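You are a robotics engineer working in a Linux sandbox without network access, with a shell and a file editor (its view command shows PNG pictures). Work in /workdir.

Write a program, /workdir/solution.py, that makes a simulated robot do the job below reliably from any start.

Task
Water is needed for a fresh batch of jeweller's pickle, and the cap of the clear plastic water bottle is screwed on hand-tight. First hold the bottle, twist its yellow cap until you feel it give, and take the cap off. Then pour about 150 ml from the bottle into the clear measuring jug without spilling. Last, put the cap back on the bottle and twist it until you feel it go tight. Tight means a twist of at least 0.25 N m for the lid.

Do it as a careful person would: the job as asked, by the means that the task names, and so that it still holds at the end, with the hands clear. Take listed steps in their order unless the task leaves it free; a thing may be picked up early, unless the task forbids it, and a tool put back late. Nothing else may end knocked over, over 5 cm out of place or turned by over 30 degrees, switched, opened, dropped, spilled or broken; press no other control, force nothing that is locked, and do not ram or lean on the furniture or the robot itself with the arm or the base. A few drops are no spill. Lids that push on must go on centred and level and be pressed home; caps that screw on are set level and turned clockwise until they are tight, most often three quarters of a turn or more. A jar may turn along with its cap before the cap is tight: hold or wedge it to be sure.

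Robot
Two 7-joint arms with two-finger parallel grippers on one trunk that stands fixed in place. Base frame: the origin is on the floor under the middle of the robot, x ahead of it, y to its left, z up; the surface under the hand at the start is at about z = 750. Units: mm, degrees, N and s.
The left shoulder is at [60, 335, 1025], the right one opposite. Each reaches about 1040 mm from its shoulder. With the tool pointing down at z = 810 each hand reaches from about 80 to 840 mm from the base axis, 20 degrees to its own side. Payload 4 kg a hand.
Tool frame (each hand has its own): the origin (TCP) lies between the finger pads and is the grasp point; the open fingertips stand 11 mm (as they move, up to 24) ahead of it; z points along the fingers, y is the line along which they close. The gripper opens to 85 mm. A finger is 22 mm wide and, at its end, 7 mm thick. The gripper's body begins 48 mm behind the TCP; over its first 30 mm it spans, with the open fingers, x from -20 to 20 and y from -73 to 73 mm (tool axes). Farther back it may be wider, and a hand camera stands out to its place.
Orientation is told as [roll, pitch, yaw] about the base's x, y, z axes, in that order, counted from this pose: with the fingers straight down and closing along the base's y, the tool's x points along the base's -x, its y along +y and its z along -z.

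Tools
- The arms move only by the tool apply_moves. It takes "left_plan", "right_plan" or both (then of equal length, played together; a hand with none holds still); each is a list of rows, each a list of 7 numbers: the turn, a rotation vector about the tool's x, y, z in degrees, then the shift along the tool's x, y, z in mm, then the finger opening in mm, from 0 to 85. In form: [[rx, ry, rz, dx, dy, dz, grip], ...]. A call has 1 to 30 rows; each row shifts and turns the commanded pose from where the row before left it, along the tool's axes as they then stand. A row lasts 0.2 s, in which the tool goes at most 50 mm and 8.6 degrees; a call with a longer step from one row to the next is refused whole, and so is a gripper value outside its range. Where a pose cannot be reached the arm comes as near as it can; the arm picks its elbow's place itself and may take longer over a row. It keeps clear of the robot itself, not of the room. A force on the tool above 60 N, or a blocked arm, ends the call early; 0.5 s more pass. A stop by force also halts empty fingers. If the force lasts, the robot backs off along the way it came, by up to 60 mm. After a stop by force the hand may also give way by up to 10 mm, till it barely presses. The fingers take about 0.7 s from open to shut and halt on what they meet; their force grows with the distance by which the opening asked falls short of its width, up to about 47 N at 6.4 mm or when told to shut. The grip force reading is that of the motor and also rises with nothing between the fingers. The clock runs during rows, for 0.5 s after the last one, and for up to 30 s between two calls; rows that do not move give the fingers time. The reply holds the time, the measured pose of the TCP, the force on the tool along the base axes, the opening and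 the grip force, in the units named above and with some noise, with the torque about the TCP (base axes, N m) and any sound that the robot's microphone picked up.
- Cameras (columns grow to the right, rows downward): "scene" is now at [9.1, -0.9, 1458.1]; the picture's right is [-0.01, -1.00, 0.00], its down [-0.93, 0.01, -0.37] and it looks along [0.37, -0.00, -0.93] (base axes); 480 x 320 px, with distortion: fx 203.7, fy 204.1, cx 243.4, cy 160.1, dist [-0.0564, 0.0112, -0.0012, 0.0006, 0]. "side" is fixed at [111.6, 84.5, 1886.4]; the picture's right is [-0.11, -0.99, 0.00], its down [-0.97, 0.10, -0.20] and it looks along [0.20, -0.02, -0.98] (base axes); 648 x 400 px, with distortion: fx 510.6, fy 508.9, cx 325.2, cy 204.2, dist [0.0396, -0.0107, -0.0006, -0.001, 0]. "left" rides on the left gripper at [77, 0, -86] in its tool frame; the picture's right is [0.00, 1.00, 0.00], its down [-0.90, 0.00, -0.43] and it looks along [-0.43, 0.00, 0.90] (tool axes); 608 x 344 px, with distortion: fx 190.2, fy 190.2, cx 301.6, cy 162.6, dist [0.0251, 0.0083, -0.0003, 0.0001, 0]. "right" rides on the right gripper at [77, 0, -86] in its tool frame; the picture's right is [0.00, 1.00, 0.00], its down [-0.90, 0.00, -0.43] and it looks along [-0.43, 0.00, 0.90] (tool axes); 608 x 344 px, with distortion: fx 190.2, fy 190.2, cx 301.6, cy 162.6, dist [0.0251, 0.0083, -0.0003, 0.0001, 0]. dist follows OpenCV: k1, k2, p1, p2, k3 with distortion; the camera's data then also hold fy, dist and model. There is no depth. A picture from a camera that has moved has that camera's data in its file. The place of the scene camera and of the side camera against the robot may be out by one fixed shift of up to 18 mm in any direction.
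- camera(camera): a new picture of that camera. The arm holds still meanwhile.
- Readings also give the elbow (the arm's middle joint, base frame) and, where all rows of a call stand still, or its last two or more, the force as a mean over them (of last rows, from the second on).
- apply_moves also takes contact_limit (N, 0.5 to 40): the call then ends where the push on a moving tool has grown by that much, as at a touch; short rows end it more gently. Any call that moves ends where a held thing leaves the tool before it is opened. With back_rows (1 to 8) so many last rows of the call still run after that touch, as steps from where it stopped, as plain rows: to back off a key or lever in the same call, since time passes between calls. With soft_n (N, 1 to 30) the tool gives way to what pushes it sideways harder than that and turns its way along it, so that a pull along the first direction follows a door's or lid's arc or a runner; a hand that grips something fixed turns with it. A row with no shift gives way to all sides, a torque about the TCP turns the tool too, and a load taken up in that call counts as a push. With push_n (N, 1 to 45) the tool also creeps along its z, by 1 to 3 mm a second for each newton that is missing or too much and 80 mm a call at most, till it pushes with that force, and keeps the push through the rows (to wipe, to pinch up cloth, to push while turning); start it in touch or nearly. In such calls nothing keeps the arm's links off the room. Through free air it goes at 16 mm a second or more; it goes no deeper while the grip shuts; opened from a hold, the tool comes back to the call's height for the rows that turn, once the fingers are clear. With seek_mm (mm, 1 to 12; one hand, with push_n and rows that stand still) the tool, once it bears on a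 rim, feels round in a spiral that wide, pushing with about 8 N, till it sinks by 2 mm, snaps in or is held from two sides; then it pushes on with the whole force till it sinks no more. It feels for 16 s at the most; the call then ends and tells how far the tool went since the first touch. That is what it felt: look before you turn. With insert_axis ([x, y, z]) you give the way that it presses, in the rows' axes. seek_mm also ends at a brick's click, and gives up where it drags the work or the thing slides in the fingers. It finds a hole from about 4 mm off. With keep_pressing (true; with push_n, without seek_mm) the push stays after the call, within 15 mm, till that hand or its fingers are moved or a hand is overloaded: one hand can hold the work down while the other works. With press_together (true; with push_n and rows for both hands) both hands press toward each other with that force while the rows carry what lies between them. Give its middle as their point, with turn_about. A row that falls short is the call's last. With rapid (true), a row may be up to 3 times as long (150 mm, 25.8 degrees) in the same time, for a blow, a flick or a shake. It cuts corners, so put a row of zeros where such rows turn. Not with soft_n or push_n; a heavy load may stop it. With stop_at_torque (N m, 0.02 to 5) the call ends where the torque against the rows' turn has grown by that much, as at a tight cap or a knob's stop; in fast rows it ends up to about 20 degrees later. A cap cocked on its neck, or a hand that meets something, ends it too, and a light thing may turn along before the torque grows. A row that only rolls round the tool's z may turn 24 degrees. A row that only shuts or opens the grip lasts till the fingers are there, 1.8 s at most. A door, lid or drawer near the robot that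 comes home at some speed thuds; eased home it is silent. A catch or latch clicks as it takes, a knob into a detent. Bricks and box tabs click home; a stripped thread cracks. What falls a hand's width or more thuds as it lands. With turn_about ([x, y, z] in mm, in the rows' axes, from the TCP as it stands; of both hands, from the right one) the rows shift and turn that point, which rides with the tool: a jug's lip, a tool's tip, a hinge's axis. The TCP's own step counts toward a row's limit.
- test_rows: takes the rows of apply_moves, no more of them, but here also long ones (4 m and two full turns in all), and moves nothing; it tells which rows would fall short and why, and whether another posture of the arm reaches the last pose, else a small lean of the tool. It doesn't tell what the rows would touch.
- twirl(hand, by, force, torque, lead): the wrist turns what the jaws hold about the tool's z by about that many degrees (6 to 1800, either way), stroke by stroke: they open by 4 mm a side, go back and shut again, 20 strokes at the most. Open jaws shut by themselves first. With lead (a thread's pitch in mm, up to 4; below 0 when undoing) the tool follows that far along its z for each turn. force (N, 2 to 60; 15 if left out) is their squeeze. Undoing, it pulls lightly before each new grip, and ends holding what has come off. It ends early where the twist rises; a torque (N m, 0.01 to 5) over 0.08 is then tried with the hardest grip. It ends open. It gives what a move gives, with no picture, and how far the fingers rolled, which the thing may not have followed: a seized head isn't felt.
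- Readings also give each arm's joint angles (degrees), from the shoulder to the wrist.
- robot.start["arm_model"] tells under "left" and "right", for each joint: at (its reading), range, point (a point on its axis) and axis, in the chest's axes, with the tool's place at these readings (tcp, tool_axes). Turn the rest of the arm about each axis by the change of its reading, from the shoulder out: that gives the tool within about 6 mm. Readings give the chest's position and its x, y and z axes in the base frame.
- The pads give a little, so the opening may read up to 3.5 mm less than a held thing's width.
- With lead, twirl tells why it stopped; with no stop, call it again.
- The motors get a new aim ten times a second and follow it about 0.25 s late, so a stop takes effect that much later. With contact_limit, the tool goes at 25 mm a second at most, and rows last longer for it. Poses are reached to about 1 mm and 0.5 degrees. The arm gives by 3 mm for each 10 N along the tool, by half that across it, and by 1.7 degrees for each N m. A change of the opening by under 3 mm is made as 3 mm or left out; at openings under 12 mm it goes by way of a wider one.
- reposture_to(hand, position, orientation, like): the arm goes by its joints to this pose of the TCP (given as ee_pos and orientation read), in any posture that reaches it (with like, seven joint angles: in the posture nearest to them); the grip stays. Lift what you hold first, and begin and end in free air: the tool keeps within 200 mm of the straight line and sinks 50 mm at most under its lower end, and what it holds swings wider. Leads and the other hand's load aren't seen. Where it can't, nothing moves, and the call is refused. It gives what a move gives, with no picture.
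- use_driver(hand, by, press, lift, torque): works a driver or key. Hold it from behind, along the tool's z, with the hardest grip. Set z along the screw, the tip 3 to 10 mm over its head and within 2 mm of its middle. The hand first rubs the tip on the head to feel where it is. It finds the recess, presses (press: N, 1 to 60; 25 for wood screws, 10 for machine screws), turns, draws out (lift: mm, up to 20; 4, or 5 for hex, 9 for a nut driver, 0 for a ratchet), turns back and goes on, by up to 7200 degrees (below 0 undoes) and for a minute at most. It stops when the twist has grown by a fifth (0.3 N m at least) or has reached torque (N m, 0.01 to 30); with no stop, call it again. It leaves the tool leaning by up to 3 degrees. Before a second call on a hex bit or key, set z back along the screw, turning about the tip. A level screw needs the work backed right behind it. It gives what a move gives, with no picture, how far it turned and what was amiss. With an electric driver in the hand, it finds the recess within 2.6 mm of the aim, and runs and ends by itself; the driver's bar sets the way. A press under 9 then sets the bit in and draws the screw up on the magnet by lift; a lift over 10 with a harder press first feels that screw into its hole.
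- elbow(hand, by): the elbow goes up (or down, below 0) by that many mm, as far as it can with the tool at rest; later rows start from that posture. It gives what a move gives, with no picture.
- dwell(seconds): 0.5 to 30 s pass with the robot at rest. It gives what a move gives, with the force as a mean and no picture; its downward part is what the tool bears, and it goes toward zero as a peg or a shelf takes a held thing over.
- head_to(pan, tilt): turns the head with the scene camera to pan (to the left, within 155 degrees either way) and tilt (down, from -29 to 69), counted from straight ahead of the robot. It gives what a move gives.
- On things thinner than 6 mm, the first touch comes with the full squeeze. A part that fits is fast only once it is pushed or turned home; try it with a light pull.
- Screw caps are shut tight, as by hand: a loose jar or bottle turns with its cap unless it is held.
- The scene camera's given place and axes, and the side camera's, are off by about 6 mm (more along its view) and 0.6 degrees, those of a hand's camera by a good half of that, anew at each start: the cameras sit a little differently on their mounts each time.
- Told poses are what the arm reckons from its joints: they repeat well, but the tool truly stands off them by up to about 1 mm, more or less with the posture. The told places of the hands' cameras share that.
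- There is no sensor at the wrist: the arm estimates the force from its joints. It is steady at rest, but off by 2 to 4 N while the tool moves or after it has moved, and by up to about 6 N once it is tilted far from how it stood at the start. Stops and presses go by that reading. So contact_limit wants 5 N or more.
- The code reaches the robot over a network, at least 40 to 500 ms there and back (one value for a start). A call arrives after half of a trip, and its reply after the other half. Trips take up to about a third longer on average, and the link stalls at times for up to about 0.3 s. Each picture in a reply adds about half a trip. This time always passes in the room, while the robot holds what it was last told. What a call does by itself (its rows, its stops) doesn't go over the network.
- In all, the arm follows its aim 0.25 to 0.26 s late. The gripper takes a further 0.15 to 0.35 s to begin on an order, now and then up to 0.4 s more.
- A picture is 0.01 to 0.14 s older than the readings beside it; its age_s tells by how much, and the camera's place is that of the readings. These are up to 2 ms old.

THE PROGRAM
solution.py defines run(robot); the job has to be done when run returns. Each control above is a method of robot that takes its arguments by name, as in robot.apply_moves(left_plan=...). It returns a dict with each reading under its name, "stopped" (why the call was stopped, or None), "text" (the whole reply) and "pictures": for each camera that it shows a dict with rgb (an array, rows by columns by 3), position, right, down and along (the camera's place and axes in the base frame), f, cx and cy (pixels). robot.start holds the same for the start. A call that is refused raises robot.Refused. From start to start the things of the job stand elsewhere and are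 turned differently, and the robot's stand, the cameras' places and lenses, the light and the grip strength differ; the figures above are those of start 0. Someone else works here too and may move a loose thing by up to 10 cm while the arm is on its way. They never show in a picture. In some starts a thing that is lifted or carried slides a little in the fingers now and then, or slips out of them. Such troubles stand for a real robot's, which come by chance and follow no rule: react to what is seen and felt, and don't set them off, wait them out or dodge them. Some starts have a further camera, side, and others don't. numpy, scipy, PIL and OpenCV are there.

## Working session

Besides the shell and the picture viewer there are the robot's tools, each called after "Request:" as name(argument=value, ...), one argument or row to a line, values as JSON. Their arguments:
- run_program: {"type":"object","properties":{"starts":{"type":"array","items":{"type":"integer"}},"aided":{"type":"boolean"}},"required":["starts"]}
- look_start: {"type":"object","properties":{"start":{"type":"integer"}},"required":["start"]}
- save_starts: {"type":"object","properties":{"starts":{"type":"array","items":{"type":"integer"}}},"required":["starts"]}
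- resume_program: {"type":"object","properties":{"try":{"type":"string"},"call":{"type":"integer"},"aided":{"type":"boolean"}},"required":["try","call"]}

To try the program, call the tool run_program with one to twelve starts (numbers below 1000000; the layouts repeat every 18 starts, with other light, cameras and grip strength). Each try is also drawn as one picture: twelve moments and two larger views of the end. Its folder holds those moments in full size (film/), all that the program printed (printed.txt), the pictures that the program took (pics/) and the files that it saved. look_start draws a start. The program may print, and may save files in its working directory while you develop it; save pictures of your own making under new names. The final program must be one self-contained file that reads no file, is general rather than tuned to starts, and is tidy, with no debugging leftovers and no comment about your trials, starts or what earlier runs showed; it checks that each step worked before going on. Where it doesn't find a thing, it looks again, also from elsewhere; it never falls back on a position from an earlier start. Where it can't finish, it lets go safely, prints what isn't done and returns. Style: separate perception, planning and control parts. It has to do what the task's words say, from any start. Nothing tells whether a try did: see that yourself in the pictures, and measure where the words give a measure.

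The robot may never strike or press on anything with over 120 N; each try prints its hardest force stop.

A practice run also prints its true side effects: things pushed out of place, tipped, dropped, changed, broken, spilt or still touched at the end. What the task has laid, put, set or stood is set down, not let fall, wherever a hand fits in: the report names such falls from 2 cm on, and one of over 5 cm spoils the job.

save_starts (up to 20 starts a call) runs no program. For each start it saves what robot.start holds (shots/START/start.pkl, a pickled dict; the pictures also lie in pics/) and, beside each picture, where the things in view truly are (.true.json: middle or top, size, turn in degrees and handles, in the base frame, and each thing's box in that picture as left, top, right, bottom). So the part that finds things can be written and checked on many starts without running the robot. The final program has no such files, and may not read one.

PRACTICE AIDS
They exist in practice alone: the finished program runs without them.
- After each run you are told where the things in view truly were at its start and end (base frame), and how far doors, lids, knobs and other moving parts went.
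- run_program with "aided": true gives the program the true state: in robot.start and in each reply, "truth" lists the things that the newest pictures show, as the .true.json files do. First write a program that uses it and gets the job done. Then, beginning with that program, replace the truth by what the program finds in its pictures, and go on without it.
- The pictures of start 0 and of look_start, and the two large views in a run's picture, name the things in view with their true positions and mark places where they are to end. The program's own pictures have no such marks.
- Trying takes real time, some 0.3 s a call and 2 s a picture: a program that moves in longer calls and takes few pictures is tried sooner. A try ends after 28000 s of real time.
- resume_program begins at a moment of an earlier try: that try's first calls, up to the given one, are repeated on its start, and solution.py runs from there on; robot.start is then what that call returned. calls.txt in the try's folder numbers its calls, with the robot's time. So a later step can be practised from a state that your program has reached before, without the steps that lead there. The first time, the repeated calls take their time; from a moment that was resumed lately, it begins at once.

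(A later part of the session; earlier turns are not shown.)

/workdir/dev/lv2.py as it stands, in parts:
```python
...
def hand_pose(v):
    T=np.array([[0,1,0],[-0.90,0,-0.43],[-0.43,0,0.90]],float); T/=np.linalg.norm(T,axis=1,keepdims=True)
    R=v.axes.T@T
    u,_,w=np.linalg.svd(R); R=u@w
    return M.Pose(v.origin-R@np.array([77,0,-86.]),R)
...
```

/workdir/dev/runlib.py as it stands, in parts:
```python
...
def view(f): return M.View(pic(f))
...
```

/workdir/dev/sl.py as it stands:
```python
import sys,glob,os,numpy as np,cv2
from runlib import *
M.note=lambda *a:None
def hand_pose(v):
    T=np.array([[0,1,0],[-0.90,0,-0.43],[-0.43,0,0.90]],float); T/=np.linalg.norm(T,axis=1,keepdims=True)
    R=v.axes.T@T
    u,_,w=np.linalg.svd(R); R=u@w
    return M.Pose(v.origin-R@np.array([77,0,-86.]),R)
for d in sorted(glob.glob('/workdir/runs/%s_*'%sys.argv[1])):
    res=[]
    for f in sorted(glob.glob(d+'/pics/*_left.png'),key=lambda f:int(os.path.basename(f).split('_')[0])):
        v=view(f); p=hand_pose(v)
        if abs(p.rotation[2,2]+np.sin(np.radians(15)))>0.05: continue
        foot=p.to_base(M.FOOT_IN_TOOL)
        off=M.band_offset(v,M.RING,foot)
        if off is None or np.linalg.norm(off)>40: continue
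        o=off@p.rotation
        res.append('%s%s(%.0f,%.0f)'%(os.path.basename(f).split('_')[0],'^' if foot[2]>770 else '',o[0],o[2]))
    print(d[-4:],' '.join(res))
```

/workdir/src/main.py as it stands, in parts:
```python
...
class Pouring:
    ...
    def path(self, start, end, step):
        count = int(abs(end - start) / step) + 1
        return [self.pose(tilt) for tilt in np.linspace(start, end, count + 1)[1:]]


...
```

Request:
run_program(
  starts=[1032,1033,1034,1035,1036,1037,1038,1039,1040,1041,1042,1043],
)

```text
start 1032: the program ran to its end; ended at 425 s after 187 calls; force stops 0; side effects: none; picture: runs/020_start1032/film.png
truly, at the start (base frame, mm): water bottle middle [263.0, 261.0, 856.0], turned -102.0 degrees; measuring jug middle [342.0, -135.0, 822.0], turned 71.0 degrees; lid middle [263.0, 261.0, 960.0], turned -102.0 degrees; lilac case lid middle [522.0, 103.0, 822.0], turned to -0.0 degrees (shut 0.0, open 105.0); steel heat shield middle [539.0, -45.0, 785.0], turned 90.0 degrees; lilac case middle [522.0, 103.0, 784.0], turned 90.0 degrees; butane can middle [405.0, 400.0, 833.0], turned 90.0 degrees; third hand swivel middle [640.0, -71.0, 818.0], turned to 0.0 degrees (shut -80.0, open 80.0); torch igniter button middle [665.0, 275.0, 897.0], slid to -0.0 (shut 0.0, open 5.0)
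truly, at the end (base frame, mm): water bottle middle [262.0, 244.0, 856.0], turned -107.0 degrees; measuring jug middle [342.0, -135.0, 822.0], turned 71.0 degrees; lid middle [262.0, 244.0, 960.0], turned 23.0 degrees; butane can middle [405.0, 400.0, 833.0], turned 90.0 degrees; brush pot middle [510.0, -430.0, 792.0], turned 90.0 degrees; flux brush middle [484.0, -289.0, 753.0], turned 94.0 degrees; flux dish middle [570.0, -300.0, 760.0], turned 90.0 degrees; bench lamp middle [610.0, -526.0, 985.0], turned 90.0 degrees; quench bowl middle [555.0, -175.0, 773.0], turned 90.0 degrees; ring cone middle [425.0, 500.0, 789.0], turned 90.0 degrees
truly, parts that move: lilac case lid turns from 0 (shut) to 105 (open) degrees: -0 at the start, -0 to -0 on the way, -0 at the end; third hand swivel turns from -80 (shut) to 80 (open) degrees: 0 at the start, 0 to 0 on the way, 0 at the end; torch igniter button slides from 0 (shut) to 5 (open) mm: -0 at the start, -0 to -0 on the way, -0 at the end; third hand arm turns from -25 (shut) to 50 (open) degrees: 0 at the start, 0 to 0 on the way, 0 at the end; third hand jaw turns from 0 (shut) to 10 (open) degrees: -0 at the start, -0 to -0 on the way, -0 at the end; lamp button slides from 0 (shut) to 3 (open) mm: -0 at the start, -0 to -0 on the way, -0 at the end; torch gas knob turns from 0 (shut) to 120 (open) degrees: 0 at the start, 0 to 0 on the way, 0 at the end
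Poured about 154 ml.
The cap went tight after 276 degrees.

start 1033: the program ran to its end; ended at 382 s after 163 calls; force stops 0; side effects: none; picture: runs/020_start1033/film.png
truly, at the start (base frame, mm): water bottle middle [292.0, 209.0, 856.0], turned -15.0 degrees; measuring jug middle [263.0, -270.0, 822.0], turned -116.0 degrees; lid middle [292.0, 209.0, 960.0], turned -15.0 degrees; butane can middle [480.0, 354.0, 833.0], turned 90.0 degrees; torch igniter button middle [665.0, 325.0, 897.0], slid to -0.0 (shut 0.0, open 5.0); torch gas knob middle [665.0, 350.0, 875.0], turned to 0.0 degrees (shut 0.0, open 120.0); lilac case lid middle [522.0, 154.0, 822.0], turned to -0.0 degrees (shut 0.0, open 105.0); ring cone middle [500.0, 454.0, 789.0], turned 90.0 degrees; butane blowtorch middle [665.0, 310.0, 821.0], turned 90.0 degrees; steel heat shield middle [538.0, 5.0, 785.0], turned 90.0 degrees
truly, at the end (base frame, mm): water bottle middle [290.0, 189.0, 856.0], turned -17.0 degrees; measuring jug middle [263.0, -270.0, 822.0], turned -116.0 degrees; lid middle [290.0, 189.0, 960.0], turned 111.0 degrees; butane can middle [480.0, 354.0, 833.0], turned 90.0 degrees; bench lamp middle [610.0, -476.0, 985.0], turned 90.0 degrees; brush pot middle [510.0, -380.0, 792.0], turned 90.0 degrees; lilac case lid middle [522.0, 154.0, 822.0], turned to -0.0 degrees (shut 0.0, open 105.0); lamp button middle [564.0, -516.0, 776.0], slid to -0.0 (shut 0.0, open 3.0); flux brush middle [484.0, -239.0, 753.0], turned 94.0 degrees; torch igniter button middle [665.0, 325.0, 897.0], slid to -0.0 (shut 0.0, open 5.0); ring cone middle [500.0, 454.0, 789.0], turned 90.0 degrees
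truly, parts that move: torch igniter button slides from 0 (shut) to 5 (open) mm: -0 at the start, -0 to -0 on the way, -0 at the end; torch gas knob turns from 0 (shut) to 120 (open) degrees: 0 at the start, 0 to 0 on the way, 0 at the end; lilac case lid turns from 0 (shut) to 105 (open) degrees: -0 at the start, -0 to -0 on the way, -0 at the end; lamp button slides from 0 (shut) to 3 (open) mm: -0 at the start, -0 to -0 on the way, -0 at the end; third hand swivel turns from -80 (shut) to 80 (open) degrees: 0 at the start, 0 to 0 on the way, 0 at the end; third hand arm turns from -25 (shut) to 50 (open) degrees: 0 at the start, 0 to 0 on the way, 0 at the end; third hand jaw turns from 0 (shut) to 10 (open) degrees: -0 at the start, -0 to -0 on the way, -0 at the end
Poured about 154 ml.
The cap went tight after 272 degrees.

start 1034: the program ran to its end; ended at 430 s after 186 calls; force stops 0; side effects: none; picture: runs/020_start1034/film.png
truly, at the start (base frame, mm): water bottle middle [265.0, 263.0, 856.0], turned 60.0 degrees; measuring jug middle [366.0, -328.0, 822.0], turned -94.0 degrees; lid middle [265.0, 263.0, 960.0], turned 60.0 degrees; lilac case lid middle [522.0, 53.0, 822.0], turned to -0.0 degrees (shut 0.0, open 105.0); lilac case middle [522.0, 53.0, 784.0], turned 90.0 degrees; steel heat shield middle [539.0, -95.0, 785.0], turned 90.0 degrees; torch igniter button middle [665.0, 225.0, 897.0], slid to -0.0 (shut 0.0, open 5.0); third hand swivel middle [640.0, -121.0, 818.0], turned to 0.0 degrees (shut -80.0, open 80.0); torch gas knob middle [665.0, 250.0, 875.0], turned to 0.0 degrees (shut 0.0, open 120.0); butane can middle [480.0, 407.0, 833.0], turned 90.0 degrees; third hand arm middle [660.0, -151.0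, 818.0], turned to 0.0 degrees (shut -25.0, open 50.0)
truly, at the end (base frame, mm): water bottle middle [254.0, 255.0, 856.0], turned 44.0 degrees; measuring jug middle [366.0, -328.0, 822.0], turned -94.0 degrees; lid middle [254.0, 255.0, 960.0], turned -179.0 degrees; brush pot middle [510.0, -480.0, 792.0], turned 90.0 degrees; bench lamp middle [610.0, -576.0, 985.0], turned 90.0 degrees; lamp button middle [564.0, -616.0, 776.0], slid to -0.0 (shut 0.0, open 3.0); butane can middle [480.0, 407.0, 833.0], turned 90.0 degrees; flux brush middle [484.0, -339.0, 753.0], turned 94.0 degrees; flux dish middle [570.0, -350.0, 760.0], turned 90.0 degrees
truly, parts that move: lilac case lid turns from 0 (shut) to 105 (open) degrees: -0 at the start, -0 to -0 on the way, -0 at the end; torch igniter button slides from 0 (shut) to 5 (open) mm: -0 at the start, -0 to -0 on the way, -0 at the end; third hand swivel turns from -80 (shut) to 80 (open) degrees: 0 at the start, 0 to 0 on the way, 0 at the end; torch gas knob turns from 0 (shut) to 120 (open) degrees: 0 at the start, 0 to 0 on the way, 0 at the end; third hand arm turns from -25 (shut) to 50 (open) degrees: 0 at the start, 0 to 0 on the way, 0 at the end; third hand jaw turns from 0 (shut) to 10 (open) degrees: -0 at the start, -0 to -0 on the way, -0 at the end; lamp button slides from 0 (shut) to 3 (open) mm: -0 at the start, -0 to -0 on the way, -0 at the end; vice jaw slides from 0 (shut) to 38 (open) mm: 0 at the start, 0 to 0 on the way, 0 at the end
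Poured about 154 ml.
The cap went tight after 268 degrees.

start 1035: the program ran to its end; ended at 400 s after 165 calls; force stops 0; side effects: none; picture: runs/020_start1035/film.png
truly, at the start (base frame, mm): water bottle middle [384.0, 240.0, 856.0], turned 34.0 degrees; measuring jug middle [263.0, -344.0, 822.0], turned 20.0 degrees; lid middle [384.0, 240.0, 960.0], turned 34.0 degrees; butane can middle [405.0, 400.0, 833.0], turned 90.0 degrees; lilac case lid middle [522.0, 103.0, 822.0], turned to -0.0 degrees (shut 0.0, open 105.0); steel heat shield middle [539.0, -45.0, 785.0], turned 90.0 degrees; torch igniter button middle [665.0, 275.0, 897.0], slid to -0.0 (shut 0.0, open 5.0); third hand swivel middle [640.0, -71.0, 818.0], turned to 0.0 degrees (shut -80.0, open 80.0); lilac case middle [522.0, 103.0, 784.0], turned 90.0 degrees; torch gas knob middle [665.0, 300.0, 875.0], turned to 0.0 degrees (shut 0.0, open 120.0); quench bowl middle [555.0, -175.0, 773.0], turned 90.0 degrees; third hand arm middle [660.0, -101.0, 818.0], turned to 0.0 degrees (shut -25.0, open 50.0); third hand jaw middle [670.0, -139.0, 826.0], turned to -0.0 degrees (shut 0.0, open 10.0); ring cone middle [425.0, 500.0, 789.0], turned 90.0 degrees; third hand stand middle [640.0, -72.0, 781.0], turned 90.0 degrees; flux brush middle [484.0, -289.0, 753.0], turned 94.0 degrees
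truly, at the end (base frame, mm): water bottle middle [385.0, 240.0, 856.0], turned 30.0 degrees; measuring jug middle [263.0, -344.0, 822.0], turned 20.0 degrees; lid middle [385.0, 240.0, 960.0], turned 153.0 degrees; butane can middle [405.0, 400.0, 833.0], turned 90.0 degrees; lilac case lid middle [522.0, 103.0, 822.0], turned to -0.0 degrees (shut 0.0, open 105.0); torch igniter button middle [665.0, 275.0, 897.0], slid to -0.0 (shut 0.0, open 5.0); torch gas knob middle [665.0, 300.0, 875.0], turned to 0.0 degrees (shut 0.0, open 120.0); lilac case middle [522.0, 103.0, 784.0], turned 90.0 degrees; butane blowtorch middle [665.0, 259.0, 821.0], turned 90.0 degrees; bench lamp middle [610.0, -526.0, 985.0], turned 90.0 degrees; brush pot middle [510.0, -430.0, 792.0], turned 90.0 degrees; ring cone middle [425.0, 500.0, 789.0], turned 90.0 degrees; steel heat shield middle [539.0, -45.0, 785.0], turned 90.0 degrees; wide silver ring middle [690.0, 380.0, 760.0], turned 90.0 degrees
truly, parts that move: lilac case lid turns from 0 (shut) to 105 (open) degrees: -0 at the start, -0 to -0 on the way, -0 at the end; torch igniter button slides from 0 (shut) to 5 (open) mm: -0 at the start, -0 to -0 on the way, -0 at the end; third hand swivel turns from -80 (shut) to 80 (open) degrees: 0 at the start, 0 to 0 on the way, 0 at the end; torch gas knob turns from 0 (shut) to 120 (open) degrees: 0 at the start, 0 to 0 on the way, 0 at the end; third hand arm turns from -25 (shut) to 50 (open) degrees: 0 at the start, 0 to 0 on the way, 0 at the end; third hand jaw turns from 0 (shut) to 10 (open) degrees: -0 at the start, -0 to -0 on the way, -0 at the end; lamp button slides from 0 (shut) to 3 (open) mm: -0 at the start, -0 to -0 on the way, -0 at the end; vice jaw slides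 from 0 (shut) to 38 (open) mm: 0 at the start, 0 to 0 on the way, 0 at the end
Poured about 144 ml.
The cap went tight after 276 degrees.

start 1036: the program ran to its end; ended at 478 s after 195 calls; force stops 0; side effects: none; picture: runs/020_start1036/film.png
truly, at the start (base frame, mm): water bottle middle [281.0, 185.0, 856.0], turned -121.0 degrees; measuring jug middle [288.0, -413.0, 822.0], turned -18.0 degrees; lid middle [281.0, 185.0, 960.0], turned -121.0 degrees; torch igniter button middle [665.0, 225.0, 897.0], slid to -0.0 (shut 0.0, open 5.0); lilac case lid middle [522.0, 53.0, 822.0], turned to -0.0 degrees (shut 0.0, open 105.0); torch gas knob middle [665.0, 250.0, 875.0], turned to 0.0 degrees (shut 0.0, open 120.0); butane can middle [545.0, 350.0, 833.0], turned 90.0 degrees; lilac case middle [522.0, 53.0, 784.0], turned 90.0 degrees; butane blowtorch middle [665.0, 209.0, 821.0], turned 90.0 degrees; steel heat shield middle [539.0, -95.0, 785.0], turned 90.0 degrees; third hand swivel middle [640.0, -121.0, 818.0], turned to 0.0 degrees (shut -80.0, open 80.0)
truly, at the end (base frame, mm): water bottle middle [281.0, 183.0, 856.0], turned -137.0 degrees; measuring jug middle [288.0, -413.0, 822.0], turned -18.0 degrees; lid middle [281.0, 183.0, 960.0], turned -39.0 degrees; bench lamp middle [610.0, -576.0, 985.0], turned 90.0 degrees; brush pot middle [510.0, -480.0, 792.0], turned 90.0 degrees; butane can middle [545.0, 350.0, 833.0], turned 90.0 degrees; lamp button middle [564.0, -616.0, 776.0], slid to -0.0 (shut 0.0, open 3.0); bench lamp plug middle [550.0, -918.0, 900.0], turned -180.0 degrees
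truly, parts that move: torch igniter button slides from 0 (shut) to 5 (open) mm: -0 at the start, -0 to -0 on the way, -0 at the end; lilac case lid turns from 0 (shut) to 105 (open) degrees: -0 at the start, -0 to -0 on the way, -0 at the end; torch gas knob turns from 0 (shut) to 120 (open) degrees: 0 at the start, 0 to 0 on the way, 0 at the end; third hand swivel turns from -80 (shut) to 80 (open) degrees: 0 at the start, 0 to 0 on the way, 0 at the end; lamp button slides from 0 (shut) to 3 (open) mm: -0 at the start, -0 to -0 on the way, -0 at the end; third hand arm turns from -25 (shut) to 50 (open) degrees: 0 at the start, 0 to 0 on the way, 0 at the end; third hand jaw turns from 0 (shut) to 10 (open) degrees: -0 at the start, -0 to -0 on the way, -0 at the end
Poured about 148 ml.
The cap went tight after 271 degrees.

start 1037: the program ran to its end; ended at 358 s after 148 calls; force stops 0; side effects: none; picture: runs/020_start1037/film.png
truly, at the start (base frame, mm): water bottle middle [433.0, 112.0, 856.0], turned 22.0 degrees; measuring jug middle [353.0, -286.0, 822.0], turned 151.0 degrees; lid middle [433.0, 112.0, 960.0], turned 22.0 degrees; lilac case lid middle [572.0, 103.0, 822.0], turned to -0.0 degrees (shut 0.0, open 105.0); butane can middle [456.0, 400.0, 833.0], turned 90.0 degrees; torch igniter button middle [715.0, 275.0, 897.0], slid to -0.0 (shut 0.0, open 5.0); torch gas knob middle [715.0, 300.0, 875.0], turned to 0.0 degrees (shut 0.0, open 120.0); lilac case middle [572.0, 103.0, 784.0], turned 90.0 degrees
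truly, at the end (base frame, mm): water bottle middle [403.0, 119.0, 856.0], turned 22.0 degrees; measuring jug middle [353.0, -286.0, 822.0], turned 151.0 degrees; lid middle [403.0, 119.0, 960.0], turned 143.0 degrees; brush pot middle [560.0, -430.0, 792.0], turned 90.0 degrees; bench lamp middle [660.0, -526.0, 985.0], turned 90.0 degrees; butane can middle [456.0, 400.0, 833.0], turned 90.0 degrees; lilac case lid middle [572.0, 103.0, 822.0], turned to -0.0 degrees (shut 0.0, open 105.0); torch igniter button middle [715.0, 275.0, 897.0], slid to -0.0 (shut 0.0, open 5.0); flux brush middle [534.0, -289.0, 753.0], turned 94.0 degrees; lilac case middle [572.0, 103.0, 784.0], turned 90.0 degrees; torch gas knob middle [715.0, 300.0, 875.0], turned to 0.0 degrees (shut 0.0, open 120.0)
truly, parts that move: lilac case lid turns from 0 (shut) to 105 (open) degrees: -0 at the start, -0 to -0 on the way, -0 at the end; torch igniter button slides from 0 (shut) to 5 (open) mm: -0 at the start, -0 to -0 on the way, -0 at the end; torch gas knob turns from 0 (shut) to 120 (open) degrees: 0 at the start, 0 to 0 on the way, 0 at the end; lamp button slides from 0 (shut) to 3 (open) mm: -0 at the start, -0 to -0 on the way, -0 at the end; third hand swivel turns from -80 (shut) to 80 (open) degrees: 0 at the start, 0 to 0 on the way, 0 at the end; third hand arm turns from -25 (shut) to 50 (open) degrees: 0 at the start, 0 to 0 on the way, 0 at the end; third hand jaw turns from 0 (shut) to 10 (open) degrees: -0 at the start, -0 to -0 on the way, -0 at the end
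Poured about 154 ml.
The cap went tight after 277 degrees.

start 1038: the program ran to its end; ended at 441 s after 199 calls; force stops 0; side effects: none; picture: runs/020_start1038/film.png
truly, at the start (base frame, mm): water bottle middle [266.0, 90.0, 856.0], turned -2.0 degrees; measuring jug middle [345.0, -266.0, 822.0], turned 79.0 degrees; lid middle [266.0, 90.0, 960.0], turned -2.0 degrees; lilac case lid middle [522.0, 104.0, 822.0], turned to -0.0 degrees (shut 0.0, open 105.0); torch igniter button middle [665.0, 275.0, 897.0], slid to -0.0 (shut 0.0, open 5.0); lilac case middle [521.0, 104.0, 784.0], turned 90.0 degrees; steel heat shield middle [539.0, -45.0, 785.0], turned 90.0 degrees; quench bowl middle [555.0, -175.0, 773.0], turned 90.0 degrees; torch gas knob middle [665.0, 300.0, 875.0], turned to 0.0 degrees (shut 0.0, open 120.0); third hand swivel middle [640.0, -71.0, 818.0], turned to 0.0 degrees (shut -80.0, open 80.0); third hand jaw middle [670.0, -139.0, 826.0], turned to -0.0 degrees (shut 0.0, open 10.0); third hand arm middle [660.0, -101.0, 818.0], turned to 0.0 degrees (shut -25.0, open 50.0); flux brush middle [484.0, -289.0, 753.0], turned 94.0 degrees; butane blowtorch middle [665.0, 260.0, 821.0], turned 90.0 degrees; flux dish middle [570.0, -300.0, 760.0], turned 90.0 degrees; butane can middle [563.0, 400.0, 833.0], turned 90.0 degrees
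truly, at the end (base frame, mm): water bottle middle [262.0, 86.0, 856.0], turned -2.0 degrees; measuring jug middle [345.0, -266.0, 822.0], turned 79.0 degrees; lid middle [262.0, 86.0, 960.0], turned 132.0 degrees; brush pot middle [510.0, -430.0, 792.0], turned 90.0 degrees; bench lamp middle [610.0, -526.0, 985.0], turned 90.0 degrees; lamp button middle [564.0, -566.0, 776.0], slid to -0.0 (shut 0.0, open 3.0); lilac case lid middle [522.0, 104.0, 822.0], turned to -0.0 degrees (shut 0.0, open 105.0); flux brush middle [484.0, -289.0, 753.0], turned 94.0 degrees; flux dish middle [570.0, -300.0, 760.0], turned 90.0 degrees; lilac case middle [521.0, 104.0, 784.0], turned 90.0 degrees; torch igniter button middle [665.0, 275.0, 897.0], slid to -0.0 (shut 0.0, open 5.0)
truly, parts that move: lilac case lid turns from 0 (shut) to 105 (open) degrees: -0 at the start, -0 to -0 on the way, -0 at the end; torch igniter button slides from 0 (shut) to 5 (open) mm: -0 at the start, -0 to -0 on the way, -0 at the end; torch gas knob turns from 0 (shut) to 120 (open) degrees: 0 at the start, 0 to 0 on the way, 0 at the end; third hand swivel turns from -80 (shut) to 80 (open) degrees: 0 at the start, 0 to 0 on the way, 0 at the end; third hand jaw turns from 0 (shut) to 10 (open) degrees: -0 at the start, -0 to -0 on the way, -0 at the end; third hand arm turns from -25 (shut) to 50 (open) degrees: 0 at the start, 0 to 0 on the way, 0 at the end; lamp button slides from 0 (shut) to 3 (open) mm: -0 at the start, -0 to -0 on the way, -0 at the end
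Poured about 151 ml.
The cap went tight after 277 degrees.

start 1039: the program ran to its end; ended at 343 s after 144 calls; force stops 0; side effects: none; picture: runs/020_start1039/film.png
truly, at the start (base frame, mm): water bottle middle [398.0, 84.0, 856.0], turned -70.0 degrees; measuring jug middle [385.0, -107.0, 822.0], turned -52.0 degrees; lid middle [398.0, 84.0, 960.0], turned -70.0 degrees; steel heat shield middle [589.0, -95.0, 785.0], turned 90.0 degrees; lilac case lid middle [572.0, 53.0, 822.0], turned to -0.0 degrees (shut 0.0, open 105.0); third hand swivel middle [690.0, -121.0, 818.0], turned to 0.0 degrees (shut -80.0, open 80.0); quench bowl middle [605.0, -225.0, 773.0], turned 90.0 degrees; third hand arm middle [710.0, -151.0, 818.0], turned to 0.0 degrees (shut -25.0, open 50.0); lilac case middle [572.0, 53.0, 784.0], turned 90.0 degrees; third hand jaw middle [720.0, -189.0, 826.0], turned to -0.0 degrees (shut 0.0, open 10.0); flux brush middle [534.0, -339.0, 753.0], turned 94.0 degrees; third hand stand middle [690.0, -122.0, 781.0], turned 90.0 degrees
truly, at the end (base frame, mm): water bottle middle [397.0, 82.0, 856.0], turned -77.0 degrees; measuring jug middle [385.0, -107.0, 822.0], turned -52.0 degrees; lid middle [397.0, 82.0, 960.0], turned 12.0 degrees; flux brush middle [534.0, -339.0, 753.0], turned 94.0 degrees; lilac case lid middle [572.0, 53.0, 822.0], turned to -0.0 degrees (shut 0.0, open 105.0); quench bowl middle [605.0, -225.0, 773.0], turned 90.0 degrees; brush pot middle [560.0, -480.0, 792.0], turned 90.0 degrees; flux dish middle [620.0, -350.0, 760.0], turned 90.0 degrees; steel heat shield middle [589.0, -95.0, 785.0], turned 90.0 degrees; butane can middle [620.0, 350.0, 833.0], turned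 90.0 degrees; torch gas knob middle [715.0, 250.0, 875.0], turned to 0.0 degrees (shut 0.0, open 120.0); lilac case middle [572.0, 53.0, 784.0], turned 90.0 degrees; third hand jaw middle [720.0, -189.0, 826.0], turned to -0.0 degrees (shut 0.0, open 10.0); third hand swivel middle [690.0, -121.0, 818.0], turned to 0.0 degrees (shut -80.0, open 80.0); third hand arm middle [710.0, -151.0, 818.0], turned to 0.0 degrees (shut -25.0, open 50.0); butane blowtorch middle [715.0, 209.0, 821.0], turned 90.0 degrees
truly, parts that move: lilac case lid turns from 0 (shut) to 105 (open) degrees: -0 at the start, -0 to -0 on the way, -0 at the end; third hand swivel turns from -80 (shut) to 80 (open) degrees: 0 at the start, 0 to 0 on the way, 0 at the end; third hand arm turns from -25 (shut) to 50 (open) degrees: 0 at the start, 0 to 0 on the way, 0 at the end; third hand jaw turns from 0 (shut) to 10 (open) degrees: -0 at the start, -0 to -0 on the way, -0 at the end; torch igniter button slides from 0 (shut) to 5 (open) mm: -0 at the start, -0 to -0 on the way, -0 at the end; torch gas knob turns from 0 (shut) to 120 (open) degrees: 0 at the start, 0 to 0 on the way, 0 at the end; brass tweezers arm turns from 0 (shut) to 4 (open) degrees: -0 at the start, -0 to -0 on the way, -0 at the end
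Poured about 157 ml.
The cap went tight after 277 degrees.

start 1040: the program ran to its end; ended at 339 s after 150 calls; force stops 0; side effects: none; picture: runs/020_start1040/film.png
truly, at the start (base frame, mm): water bottle middle [421.0, 310.0, 856.0], turned 97.0 degrees; measuring jug middle [362.0, -18.0, 822.0], turned 41.0 degrees; lid middle [421.0, 310.0, 960.0], turned 97.0 degrees; lilac case lid middle [572.0, 54.0, 822.0], turned to -0.0 degrees (shut 0.0, open 105.0); steel heat shield middle [589.0, -95.0, 785.0], turned 90.0 degrees; lilac case middle [571.0, 54.0, 784.0], turned 90.0 degrees; butane can middle [530.0, 388.0, 833.0], turned 90.0 degrees
truly, at the end (base frame, mm): water bottle middle [420.0, 310.0, 856.0], turned 95.0 degrees; measuring jug middle [362.0, -18.0, 822.0], turned 41.0 degrees; lid middle [420.0, 310.0, 960.0], turned -146.0 degrees; butane can middle [530.0, 388.0, 833.0], turned 90.0 degrees; torch igniter button middle [715.0, 225.0, 897.0], slid to -0.0 (shut 0.0, open 5.0); torch gas knob middle [715.0, 250.0, 875.0], turned to 0.0 degrees (shut 0.0, open 120.0); ring cone middle [550.0, 488.0, 789.0], turned 90.0 degrees; lilac case lid middle [572.0, 54.0, 822.0], turned to -0.0 degrees (shut 0.0, open 105.0); butane blowtorch middle [715.0, 210.0, 821.0], turned 90.0 degrees; flux brush middle [535.0, -339.0, 753.0], turned 94.0 degrees; steel heat shield middle [589.0, -95.0, 785.0], turned 90.0 degrees; quench bowl middle [605.0, -225.0, 773.0], turned 90.0 degrees; lilac case middle [571.0, 54.0, 784.0], turned 90.0 degrees; vice jaw middle [624.0, 590.0, 803.0], slid to 0.0 (shut 0.0, open 38.0); wide silver ring middle [740.0, 330.0, 760.0], turned 90.0 degrees; flux dish middle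 [620.0, -350.0, 760.0], turned 90.0 degrees
truly, parts that move: lilac case lid turns from 0 (shut) to 105 (open) degrees: -0 at the start, -0 to -0 on the way, -0 at the end; third hand swivel turns from -80 (shut) to 80 (open) degrees: 0 at the start, 0 to 0 on the way, 0 at the end; torch igniter button slides from 0 (shut) to 5 (open) mm: -0 at the start, -0 to -0 on the way, -0 at the end; torch gas knob turns from 0 (shut) to 120 (open) degrees: 0 at the start, 0 to 0 on the way, 0 at the end; vice jaw slides from 0 (shut) to 38 (open) mm: 0 at the start, 0 to 0 on the way, 0 at the end; third hand arm turns from -25 (shut) to 50 (open) degrees: 0 at the start, 0 to 0 on the way, 0 at the end; third hand jaw turns from 0 (shut) to 10 (open) degrees: -0 at the start, -0 to -0 on the way, -0 at the end
Poured about 154 ml.
The cap went tight after 276 degrees.

start 1041: the program ran to its end; ended at 356 s after 136 calls; force stops 0; side effects: none; picture: runs/020_start1041/film.png
truly, at the start (base frame, mm): water bottle middle [212.0, 148.0, 856.0], turned -155.0 degrees; measuring jug middle [271.0, -121.0, 822.0], turned -69.0 degrees; lid middle [212.0, 148.0, 960.0], turned -155.0 degrees; lilac case lid middle [522.0, 104.0, 822.0], turned to -0.0 degrees (shut 0.0, open 105.0); butane can middle [430.0, 400.0, 833.0], turned 90.0 degrees; steel heat shield middle [539.0, -45.0, 785.0], turned 90.0 degrees; lilac case middle [521.0, 104.0, 784.0], turned 90.0 degrees; torch igniter button middle [665.0, 275.0, 897.0], slid to -0.0 (shut 0.0, open 5.0); third hand swivel middle [640.0, -71.0, 818.0], turned to 0.0 degrees (shut -80.0, open 80.0); torch gas knob middle [665.0, 300.0, 875.0], turned to 0.0 degrees (shut 0.0, open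 120.0); third hand arm middle [660.0, -101.0, 818.0], turned to 0.0 degrees (shut -25.0, open 50.0); quench bowl middle [555.0, -175.0, 773.0], turned 90.0 degrees; third hand jaw middle [670.0, -139.0, 826.0], turned to -0.0 degrees (shut 0.0, open 10.0)
truly, at the end (base frame, mm): water bottle middle [212.0, 146.0, 856.0], turned -157.0 degrees; measuring jug middle [271.0, -121.0, 822.0], turned -69.0 degrees; lid middle [212.0, 146.0, 960.0], turned -33.0 degrees; flux brush middle [484.0, -289.0, 753.0], turned 94.0 degrees; butane can middle [430.0, 400.0, 833.0], turned 90.0 degrees; brush pot middle [510.0, -430.0, 792.0], turned 90.0 degrees; quench bowl middle [555.0, -175.0, 773.0], turned 90.0 degrees; flux dish middle [570.0, -300.0, 760.0], turned 90.0 degrees; lilac case lid middle [522.0, 104.0, 822.0], turned to -0.0 degrees (shut 0.0, open 105.0)
truly, parts that move: lilac case lid turns from 0 (shut) to 105 (open) degrees: -0 at the start, -0 to -0 on the way, -0 at the end; torch igniter button slides from 0 (shut) to 5 (open) mm: -0 at the start, -0 to -0 on the way, -0 at the end; third hand swivel turns from -80 (shut) to 80 (open) degrees: 0 at the start, 0 to 0 on the way, 0 at the end; torch gas knob turns from 0 (shut) to 120 (open) degrees: 0 at the start, 0 to 0 on the way, 0 at the end; third hand arm turns from -25 (shut) to 50 (open) degrees: 0 at the start, 0 to 0 on the way, 0 at the end; third hand jaw turns from 0 (shut) to 10 (open) degrees: -0 at the start, -0 to -0 on the way, -0 at the end
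Poured about 148 ml.
The cap went tight after 276 degrees.

start 1042: the program ran to its end; ended at 415 s after 165 calls; force stops 0; side effects: none; picture: runs/020_start1042/film.png
truly, at the start (base frame, mm): water bottle middle [396.0, 290.0, 856.0], turned -86.0 degrees; measuring jug middle [505.0, -262.0, 822.0], turned -178.0 degrees; lid middle [396.0, 290.0, 960.0], turned -86.0 degrees; lilac case lid middle [672.0, 54.0, 822.0], turned to -0.0 degrees (shut 0.0, open 105.0); steel heat shield middle [689.0, -95.0, 785.0], turned 90.0 degrees; lilac case middle [671.0, 54.0, 784.0], turned 90.0 degrees
truly, at the end (base frame, mm): water bottle middle [396.0, 292.0, 856.0], turned -89.0 degrees; measuring jug middle [505.0, -262.0, 822.0], turned -178.0 degrees; lid middle [396.0, 292.0, 960.0], turned 148.0 degrees; butane can middle [583.0, 350.0, 833.0], turned 90.0 degrees; ring cone middle [603.0, 450.0, 789.0], turned 90.0 degrees; brush pot middle [660.0, -480.0, 792.0], turned 90.0 degrees; flux brush middle [635.0, -339.0, 753.0], turned 94.0 degrees; bench lamp middle [760.0, -576.0, 985.0], turned 90.0 degrees; lilac case lid middle [672.0, 54.0, 822.0], turned to -0.0 degrees (shut 0.0, open 105.0)
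truly, parts that move: lilac case lid turns from 0 (shut) to 105 (open) degrees: -0 at the start, -0 to -0 on the way, -0 at the end; third hand jaw turns from 0 (shut) to 10 (open) degrees: -0 at the start, -0 to -0 on the way, -0 at the end; third hand swivel turns from -80 (shut) to 80 (open) degrees: 0 at the start, 0 to 0 on the way, 0 at the end; third hand arm turns from -25 (shut) to 50 (open) degrees: 0 at the start, 0 to 0 on the way, 0 at the end; torch igniter button slides from 0 (shut) to 5 (open) mm: -0 at the start, -0 to -0 on the way, -0 at the end; torch gas knob turns from 0 (shut) to 120 (open) degrees: 0 at the start, 0 to 0 on the way, 0 at the end
Poured about 151 ml.
The cap went tight after 277 degrees.

start 1043: the program ran to its end; ended at 400 s after 165 calls; force stops 0; side effects: none; picture: runs/020_start1043/film.png
truly, at the start (base frame, mm): water bottle middle [392.0, 223.0, 856.0], turned -104.0 degrees; measuring jug middle [376.0, -318.0, 822.0], turned -94.0 degrees; lid middle [392.0, 223.0, 960.0], turned -104.0 degrees; steel heat shield middle [539.0, -45.0, 785.0], turned 90.0 degrees; butane can middle [404.0, 400.0, 833.0], turned 90.0 degrees; third hand swivel middle [640.0, -71.0, 818.0], turned to 0.0 degrees (shut -80.0, open 80.0); lilac case lid middle [522.0, 104.0, 822.0], turned to -0.0 degrees (shut 0.0, open 105.0); third hand arm middle [660.0, -101.0, 818.0], turned to 0.0 degrees (shut -25.0, open 50.0); third hand jaw middle [670.0, -139.0, 826.0], turned to -0.0 degrees (shut 0.0, open 10.0); torch igniter button middle [665.0, 275.0, 897.0], slid to -0.0 (shut 0.0, open 5.0); quench bowl middle [555.0, -175.0, 773.0], turned 90.0 degrees; torch gas knob middle [665.0, 300.0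, 875.0], turned to 0.0 degrees (shut 0.0, open 120.0); lilac case middle [521.0, 104.0, 784.0], turned 90.0 degrees; third hand stand middle [640.0, -71.0, 781.0], turned 90.0 degrees; flux brush middle [484.0, -289.0, 753.0], turned 94.0 degrees; butane blowtorch middle [665.0, 260.0, 821.0], turned 90.0 degrees
truly, at the end (base frame, mm): water bottle middle [393.0, 224.0, 856.0], turned -106.0 degrees; measuring jug middle [376.0, -318.0, 822.0], turned -94.0 degrees; lid middle [393.0, 224.0, 960.0], turned 12.0 degrees; lilac case lid middle [522.0, 104.0, 822.0], turned to -0.0 degrees (shut 0.0, open 105.0); butane can middle [404.0, 400.0, 833.0], turned 90.0 degrees; bench lamp middle [610.0, -526.0, 985.0], turned 90.0 degrees; torch igniter button middle [665.0, 275.0, 897.0], slid to -0.0 (shut 0.0, open 5.0); lilac case middle [521.0, 104.0, 784.0], turned 90.0 degrees; brush pot middle [510.0, -430.0, 792.0], turned 90.0 degrees; butane blowtorch middle [665.0, 260.0, 821.0], turned 90.0 degrees; lamp button middle [564.0, -566.0, 776.0], slid to -0.0 (shut 0.0, open 3.0); steel heat shield middle [539.0, -45.0, 785.0], turned 90.0 degrees; ring cone middle [424.0, 500.0, 789.0], turned 90.0 degrees; flux brush middle [484.0, -289.0, 753.0], turned 94.0 degrees; flux dish middle [570.0, -300.0, 760.0], turned 90.0 degrees; bench lamp plug middle [550.0, -868.0, 900.0], turned -180.0 degrees
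truly, parts that move: third hand swivel turns from -80 (shut) to 80 (open) degrees: 0 at the start, 0 to 0 on the way, 0 at the end; lilac case lid turns from 0 (shut) to 105 (open) degrees: -0 at the start, -0 to -0 on the way, -0 at the end; third hand arm turns from -25 (shut) to 50 (open) degrees: 0 at the start, 0 to 0 on the way, 0 at the end; third hand jaw turns from 0 (shut) to 10 (open) degrees: -0 at the start, -0 to -0 on the way, -0 at the end; torch igniter button slides from 0 (shut) to 5 (open) mm: -0 at the start, -0 to -0 on the way, -0 at the end; torch gas knob turns from 0 (shut) to 120 (open) degrees: 0 at the start, 0 to 0 on the way, 0 at the end; lamp button slides from 0 (shut) to 3 (open) mm: -0 at the start, -0 to -0 on the way, -0 at the end
Poured about 154 ml.
The cap went tight after 276 degrees.
```

```bash
cd /workdir/dev; python3 lev.py 020; echo; python3 sl.py 020; echo; cat > rs.py <<'EOF'
import sys
from lv2 import *
for d in sorted(glob.glob('/workdir/runs/%s_*'%sys.argv[1])):
    out=[]
    for f in sorted(glob.glob(d+'/pics/*_right.png'),key=lambda f:int(os.path.basename(f).split('_')[0])):
        v=view(f); p=hand_pose(v); n=int(os.path.basename(f).split('_')[0])
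        if n>30 and abs(p.position[2]-1080)>10: out.append('%d:z%.0f(%.0f,%.0f)'%(n,p.position[2]-750,*p.position[:2]) if abs(p.position[2]-1050)>5 else '%d'%n)
    print(d[-4:],' '.join(out))
EOF
python3 rs.py 020; echo; python3 rs.py 019
python3 - <<'EOF'
import glob,cv2,numpy as np
ims=[]
for d in sorted(glob.glob('/workdir/runs/020_*')):
    im=cv2.imread(sorted(glob.glob(d+'/film/*.png'))[-1]); im=cv2.resize(im,(480,320))
    im=np.ascontiguousarray(np.clip(im*(215/np.percentile(im,98)),0,255).astype(np.uint8)); cv2.putText(im,d[-4:],(4,16),0,0.6,(0,255,255),2); ims.append(im)
cv2.imwrite('/workdir/dev/m2.png',np.vstack([np.hstack(ims[i:i+4]) for i in (0,4,8)]))
EOF
```

```text
1032 91:317(0.06) 97:^315(0.05) 101:^317(0.06) 114:^225(0.05) 120:223(0.05) 124:222(0.06) 130:209(0.06) 132:209(0.06) 137:^209(0.05) 141:^228(0.06) 152:^204(0.05) 158:218(0.04) 162:178(0.05) 168:163(0.05) 170:163(0.05)
1033 24:387(0.06) 70:371(0.06) 75:^370(0.05) 79:^373(0.05) 92:^293(0.05) 103:281(0.06) 108:271(0.06) 111:271(0.06) 116:^287(0.05) 120:^298(0.04) 132:^264(0.03) 138:263(0.03) 142:233(0.07) 148:219(0.07) 150:218(0.07)
1034 47:394(0.06) 91:379(0.06) 97:^378(0.06) 102:^382(0.06) 115:^274(0.07) 122:276(0.07) 127:286(0.07) 132:271(0.06) 134:271(0.06) 140:^271(0.06) 145:^288(0.06) 156:^246(0.06) 163:223(0.07) 167:238(0.07) 173:225(0.07) 175:225(0.07)
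1035 86:335(0.06) 92:^335(0.06) 97:^335(0.06) 110:^230(0.06) 123:^191(0.06) 130:192(0.06)
1036 70:269(0.06) 76:^267(0.06) 81:^277(0.06) 94:^182(0.06) 102:178(0.06) 106:185(0.06) 111:167(0.06) 114:167(0.06) 119:^171(0.07) 124:^192(0.06) 137:^147(0.05) 145:205(0.03) 149:139(0.06) 155:120(0.05) 157:120(0.05)
1037 85:291(0.06) 91:^293(0.06) 95:^293(0.06) 108:^187(0.06) 121:^139(0.05) 127:137(0.05)
1038 22:395(0.07) 65:384(0.06) 71:^384(0.05) 75:^390(0.05) 88:^287(0.05) 94:286(0.05) 99:290(0.05) 104:279(0.05) 107:279(0.05) 112:^274(0.05) 116:^277(0.06) 128:^247(0.05) 134:245(0.05) 138:245(0.06) 143:235(0.06) 146:233(0.06)
1039 68:312(0.04) 74:^311(0.07) 78:^311(0.07) 92:^209(0.07) 105:^177(0.05) 111:175(0.06) 115:177(0.06) 121:154(0.06) 123:154(0.06)
1040 43:349(0.05) 82:332(0.06) 87:^331(0.06) 91:^329(0.07) 104:^229(0.05) 117:^177(0.05) 123:175(0.06)
1041 28:362(0.04) 73:351(0.04) 79:^349(0.04) 83:^348(0.05) 96:^247(0.05) 109:^201(0.05) 115:204(0.05)
1042 87:274(0.07) 93:^273(0.07) 98:^273(0.07) 111:^161(0.06) 124:^122(0.05) 131:124(0.06)
1043 85:349(0.06) 91:^348(0.06) 96:^351(0.05) 109:^240(0.07) 122:^195(0.06) 129:197(0.07)

1032 047(-2,36) 091(1,6) 097^(1,7) 101^(1,7) 114^(-4,4) 120(-4,4) 124(-2,6) 130(-0,7) 132(-0,7) 137^(-0,7) 141^(-9,3) 152^(-11,-1) 158(-12,-3) 162(2,7) 168(1,7) 170(1,7)
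1033 024(-1,28) 070(3,-1) 075^(3,-0) 079^(3,-1) 092^(-8,-5) 098^(-29,-11) 103(4,1) 108(2,-1) 111(2,-1) 116^(-4,-4) 120^(-10,-2) 132^(-11,-1) 138(-10,-1) 142(5,9) 148(2,-1) 150(2,-1)
1034 047(-2,27) 091(1,-1) 097^(1,0) 102^(-2,-1) 115^(-2,-1) 122(-2,-2) 127(-2,-4) 132(0,-0) 134(0,-0) 140^(0,0) 145^(-5,-5) 156^(-5,-6) 163(-4,-1) 167(0,-7) 173(2,-1) 175(2,-1)
1035 043(6,31) 086(5,-0) 092^(5,-0) 097^(5,1) 110^(5,0) 123^(5,0) 130(5,-1)
1036 024(1,34) 070(-1,2) 076^(-0,3) 081^(-3,-1) 094^(-4,-2) 102(-4,-1) 106(0,-1) 111(0,4) 114(0,4) 119^(-4,3) 124^(-10,-1) 137^(-10,-1) 145(-15,-14) 149(-1,-2) 155(-0,5) 157(-0,5)
1037 043(-3,36) 085(2,8) 091^(1,8) 095^(2,8) 108^(2,8) 121^(2,8) 127(2,8)
1038 022(-3,26) 065(-1,-3) 071^(-1,-3) 075^(-5,-5) 088^(-5,-5) 094(-4,-5) 099(-4,-4) 104(-3,-2) 107(-2,-2) 112^(-2,-1) 116^(-2,-1) 128^(-6,-5) 134(-5,-5) 138(-4,-4) 143(-3,-2) 146(-3,-2)
1039 024(-4,33) 068(-1,5) 074^(-1,6) 078^(-0,7) 092^(-1,6) 105^(-7,2) 111(-7,2) 115(-1,2) 121(-1,6) 123(-1,6)
1040 043(-2,24) 082(2,-5) 087^(2,-4) 091^(2,-3) 104^(2,-4) 117^(2,-4) 123(2,-3)
1041 028(-3,30) 073(1,-0) 079^(1,1) 083^(1,1) 096^(1,0) 109^(1,1) 115(1,0)
1042 044(-2,30) 087(3,3) 093^(3,3) 098^(3,4) 111^(3,3) 124^(3,4) 131(3,3)
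1043 085(-3,5) 091^(-3,6) 096^(-3,5) 109^(-3,5) 122^(-3,5) 129(-3,5)

1032 54 57 79:z230(262,248) 172 175 177 179 186:z23(260,91) 189:z245(261,241)
1033 34 58:z230(294,209) 152 155 157 160 167:z23(294,50) 170:z246(290,191)
1034 53 57 80:z230(255,251) 177 180 182 184 191:z23(268,92) 194:z246(255,254)
1035 50 53 76:z231(335,219) 133 135 138 140 147:z23(295,69) 151:z246(333,218)
1036 31 34 57:z231(283,183) 159 162 164 167 174:z23(283,23) 177:z246(283,183) 185 188 190 192 199:z23(282,26) 202:z246(283,183)
1037 49 52 75:z230(404,121) 130 132 135 137 144:z23(326,-10) 148:z245(404,120)
1038 32 55:z231(266,91) 148 150 153 155 158 164:z23(198,-105) 168:z246(262,87) 194:z229(262,87) 197 199 202:z247(263,88)
1039 33 57:z230(399,82) 125 128 130 133 140:z23(270,12) 143:z246(399,79)
1040 50 53 75:z231(362,210) 125 128 130:z247(362,209)
1041 35 38 62:z231(212,147) 118 120 123 125 132:z24(343,68) 136:z246(212,145)
1042 51 54 77:z230(386,189) 134 136 139 141 148:z23(428,40) 151:z246(385,187)
1043 49 52 75:z230(351,202) 132 134 137 139 146:z23(282,63) 150:z245(350,200)

1020 31 34 58:z231(267,90) 139 142 144 147 154:z23(388,-1) 157:z246(267,87)
1021 31 34 58:z230(398,84) 176 179 181 183 190:z23(268,24) 194:z246(402,52)
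1022 49 53 75:z231(341,220) 125 128 130:z247(340,220)
1023 31 34 58:z230(212,147) 148 151 153 156 162:z23(342,68) 166:z246(206,131)
1024 49 52 75:z231(387,188) 162 164 167 169 176:z23(427,40) 180:z246(386,202)
1025 53 56 78:z231(372,200) 174 176 179 181 188:z23(291,72) 191:z245(372,202)
1026 51 54 77:z230(392,183) 169 171 174 176 183:z24(503,77) 186:z246(391,182)
1027 49 52 75:z230(276,107) 130 133 135 138 145:z23(347,-31) 148:z246(275,107)
1028 31 34 58:z231(287,-17) 124 127 129 132 139:z23(365,-148) 142:z246(285,-19)
1029 33 56:z231(273,76) 111 114 116 119 126:z24(405,7) 129:z246(272,75)
1030 35 38 61:z231(215,186) 156 158 161 163 170:z23(356,115) 173:z246(215,185)
1031 34 57:z230(294,75) 127 129 132 134 141:z23(281,-80) 147 149 152 154 157 163:z23(322,-106) 167:z246(295,80)
```

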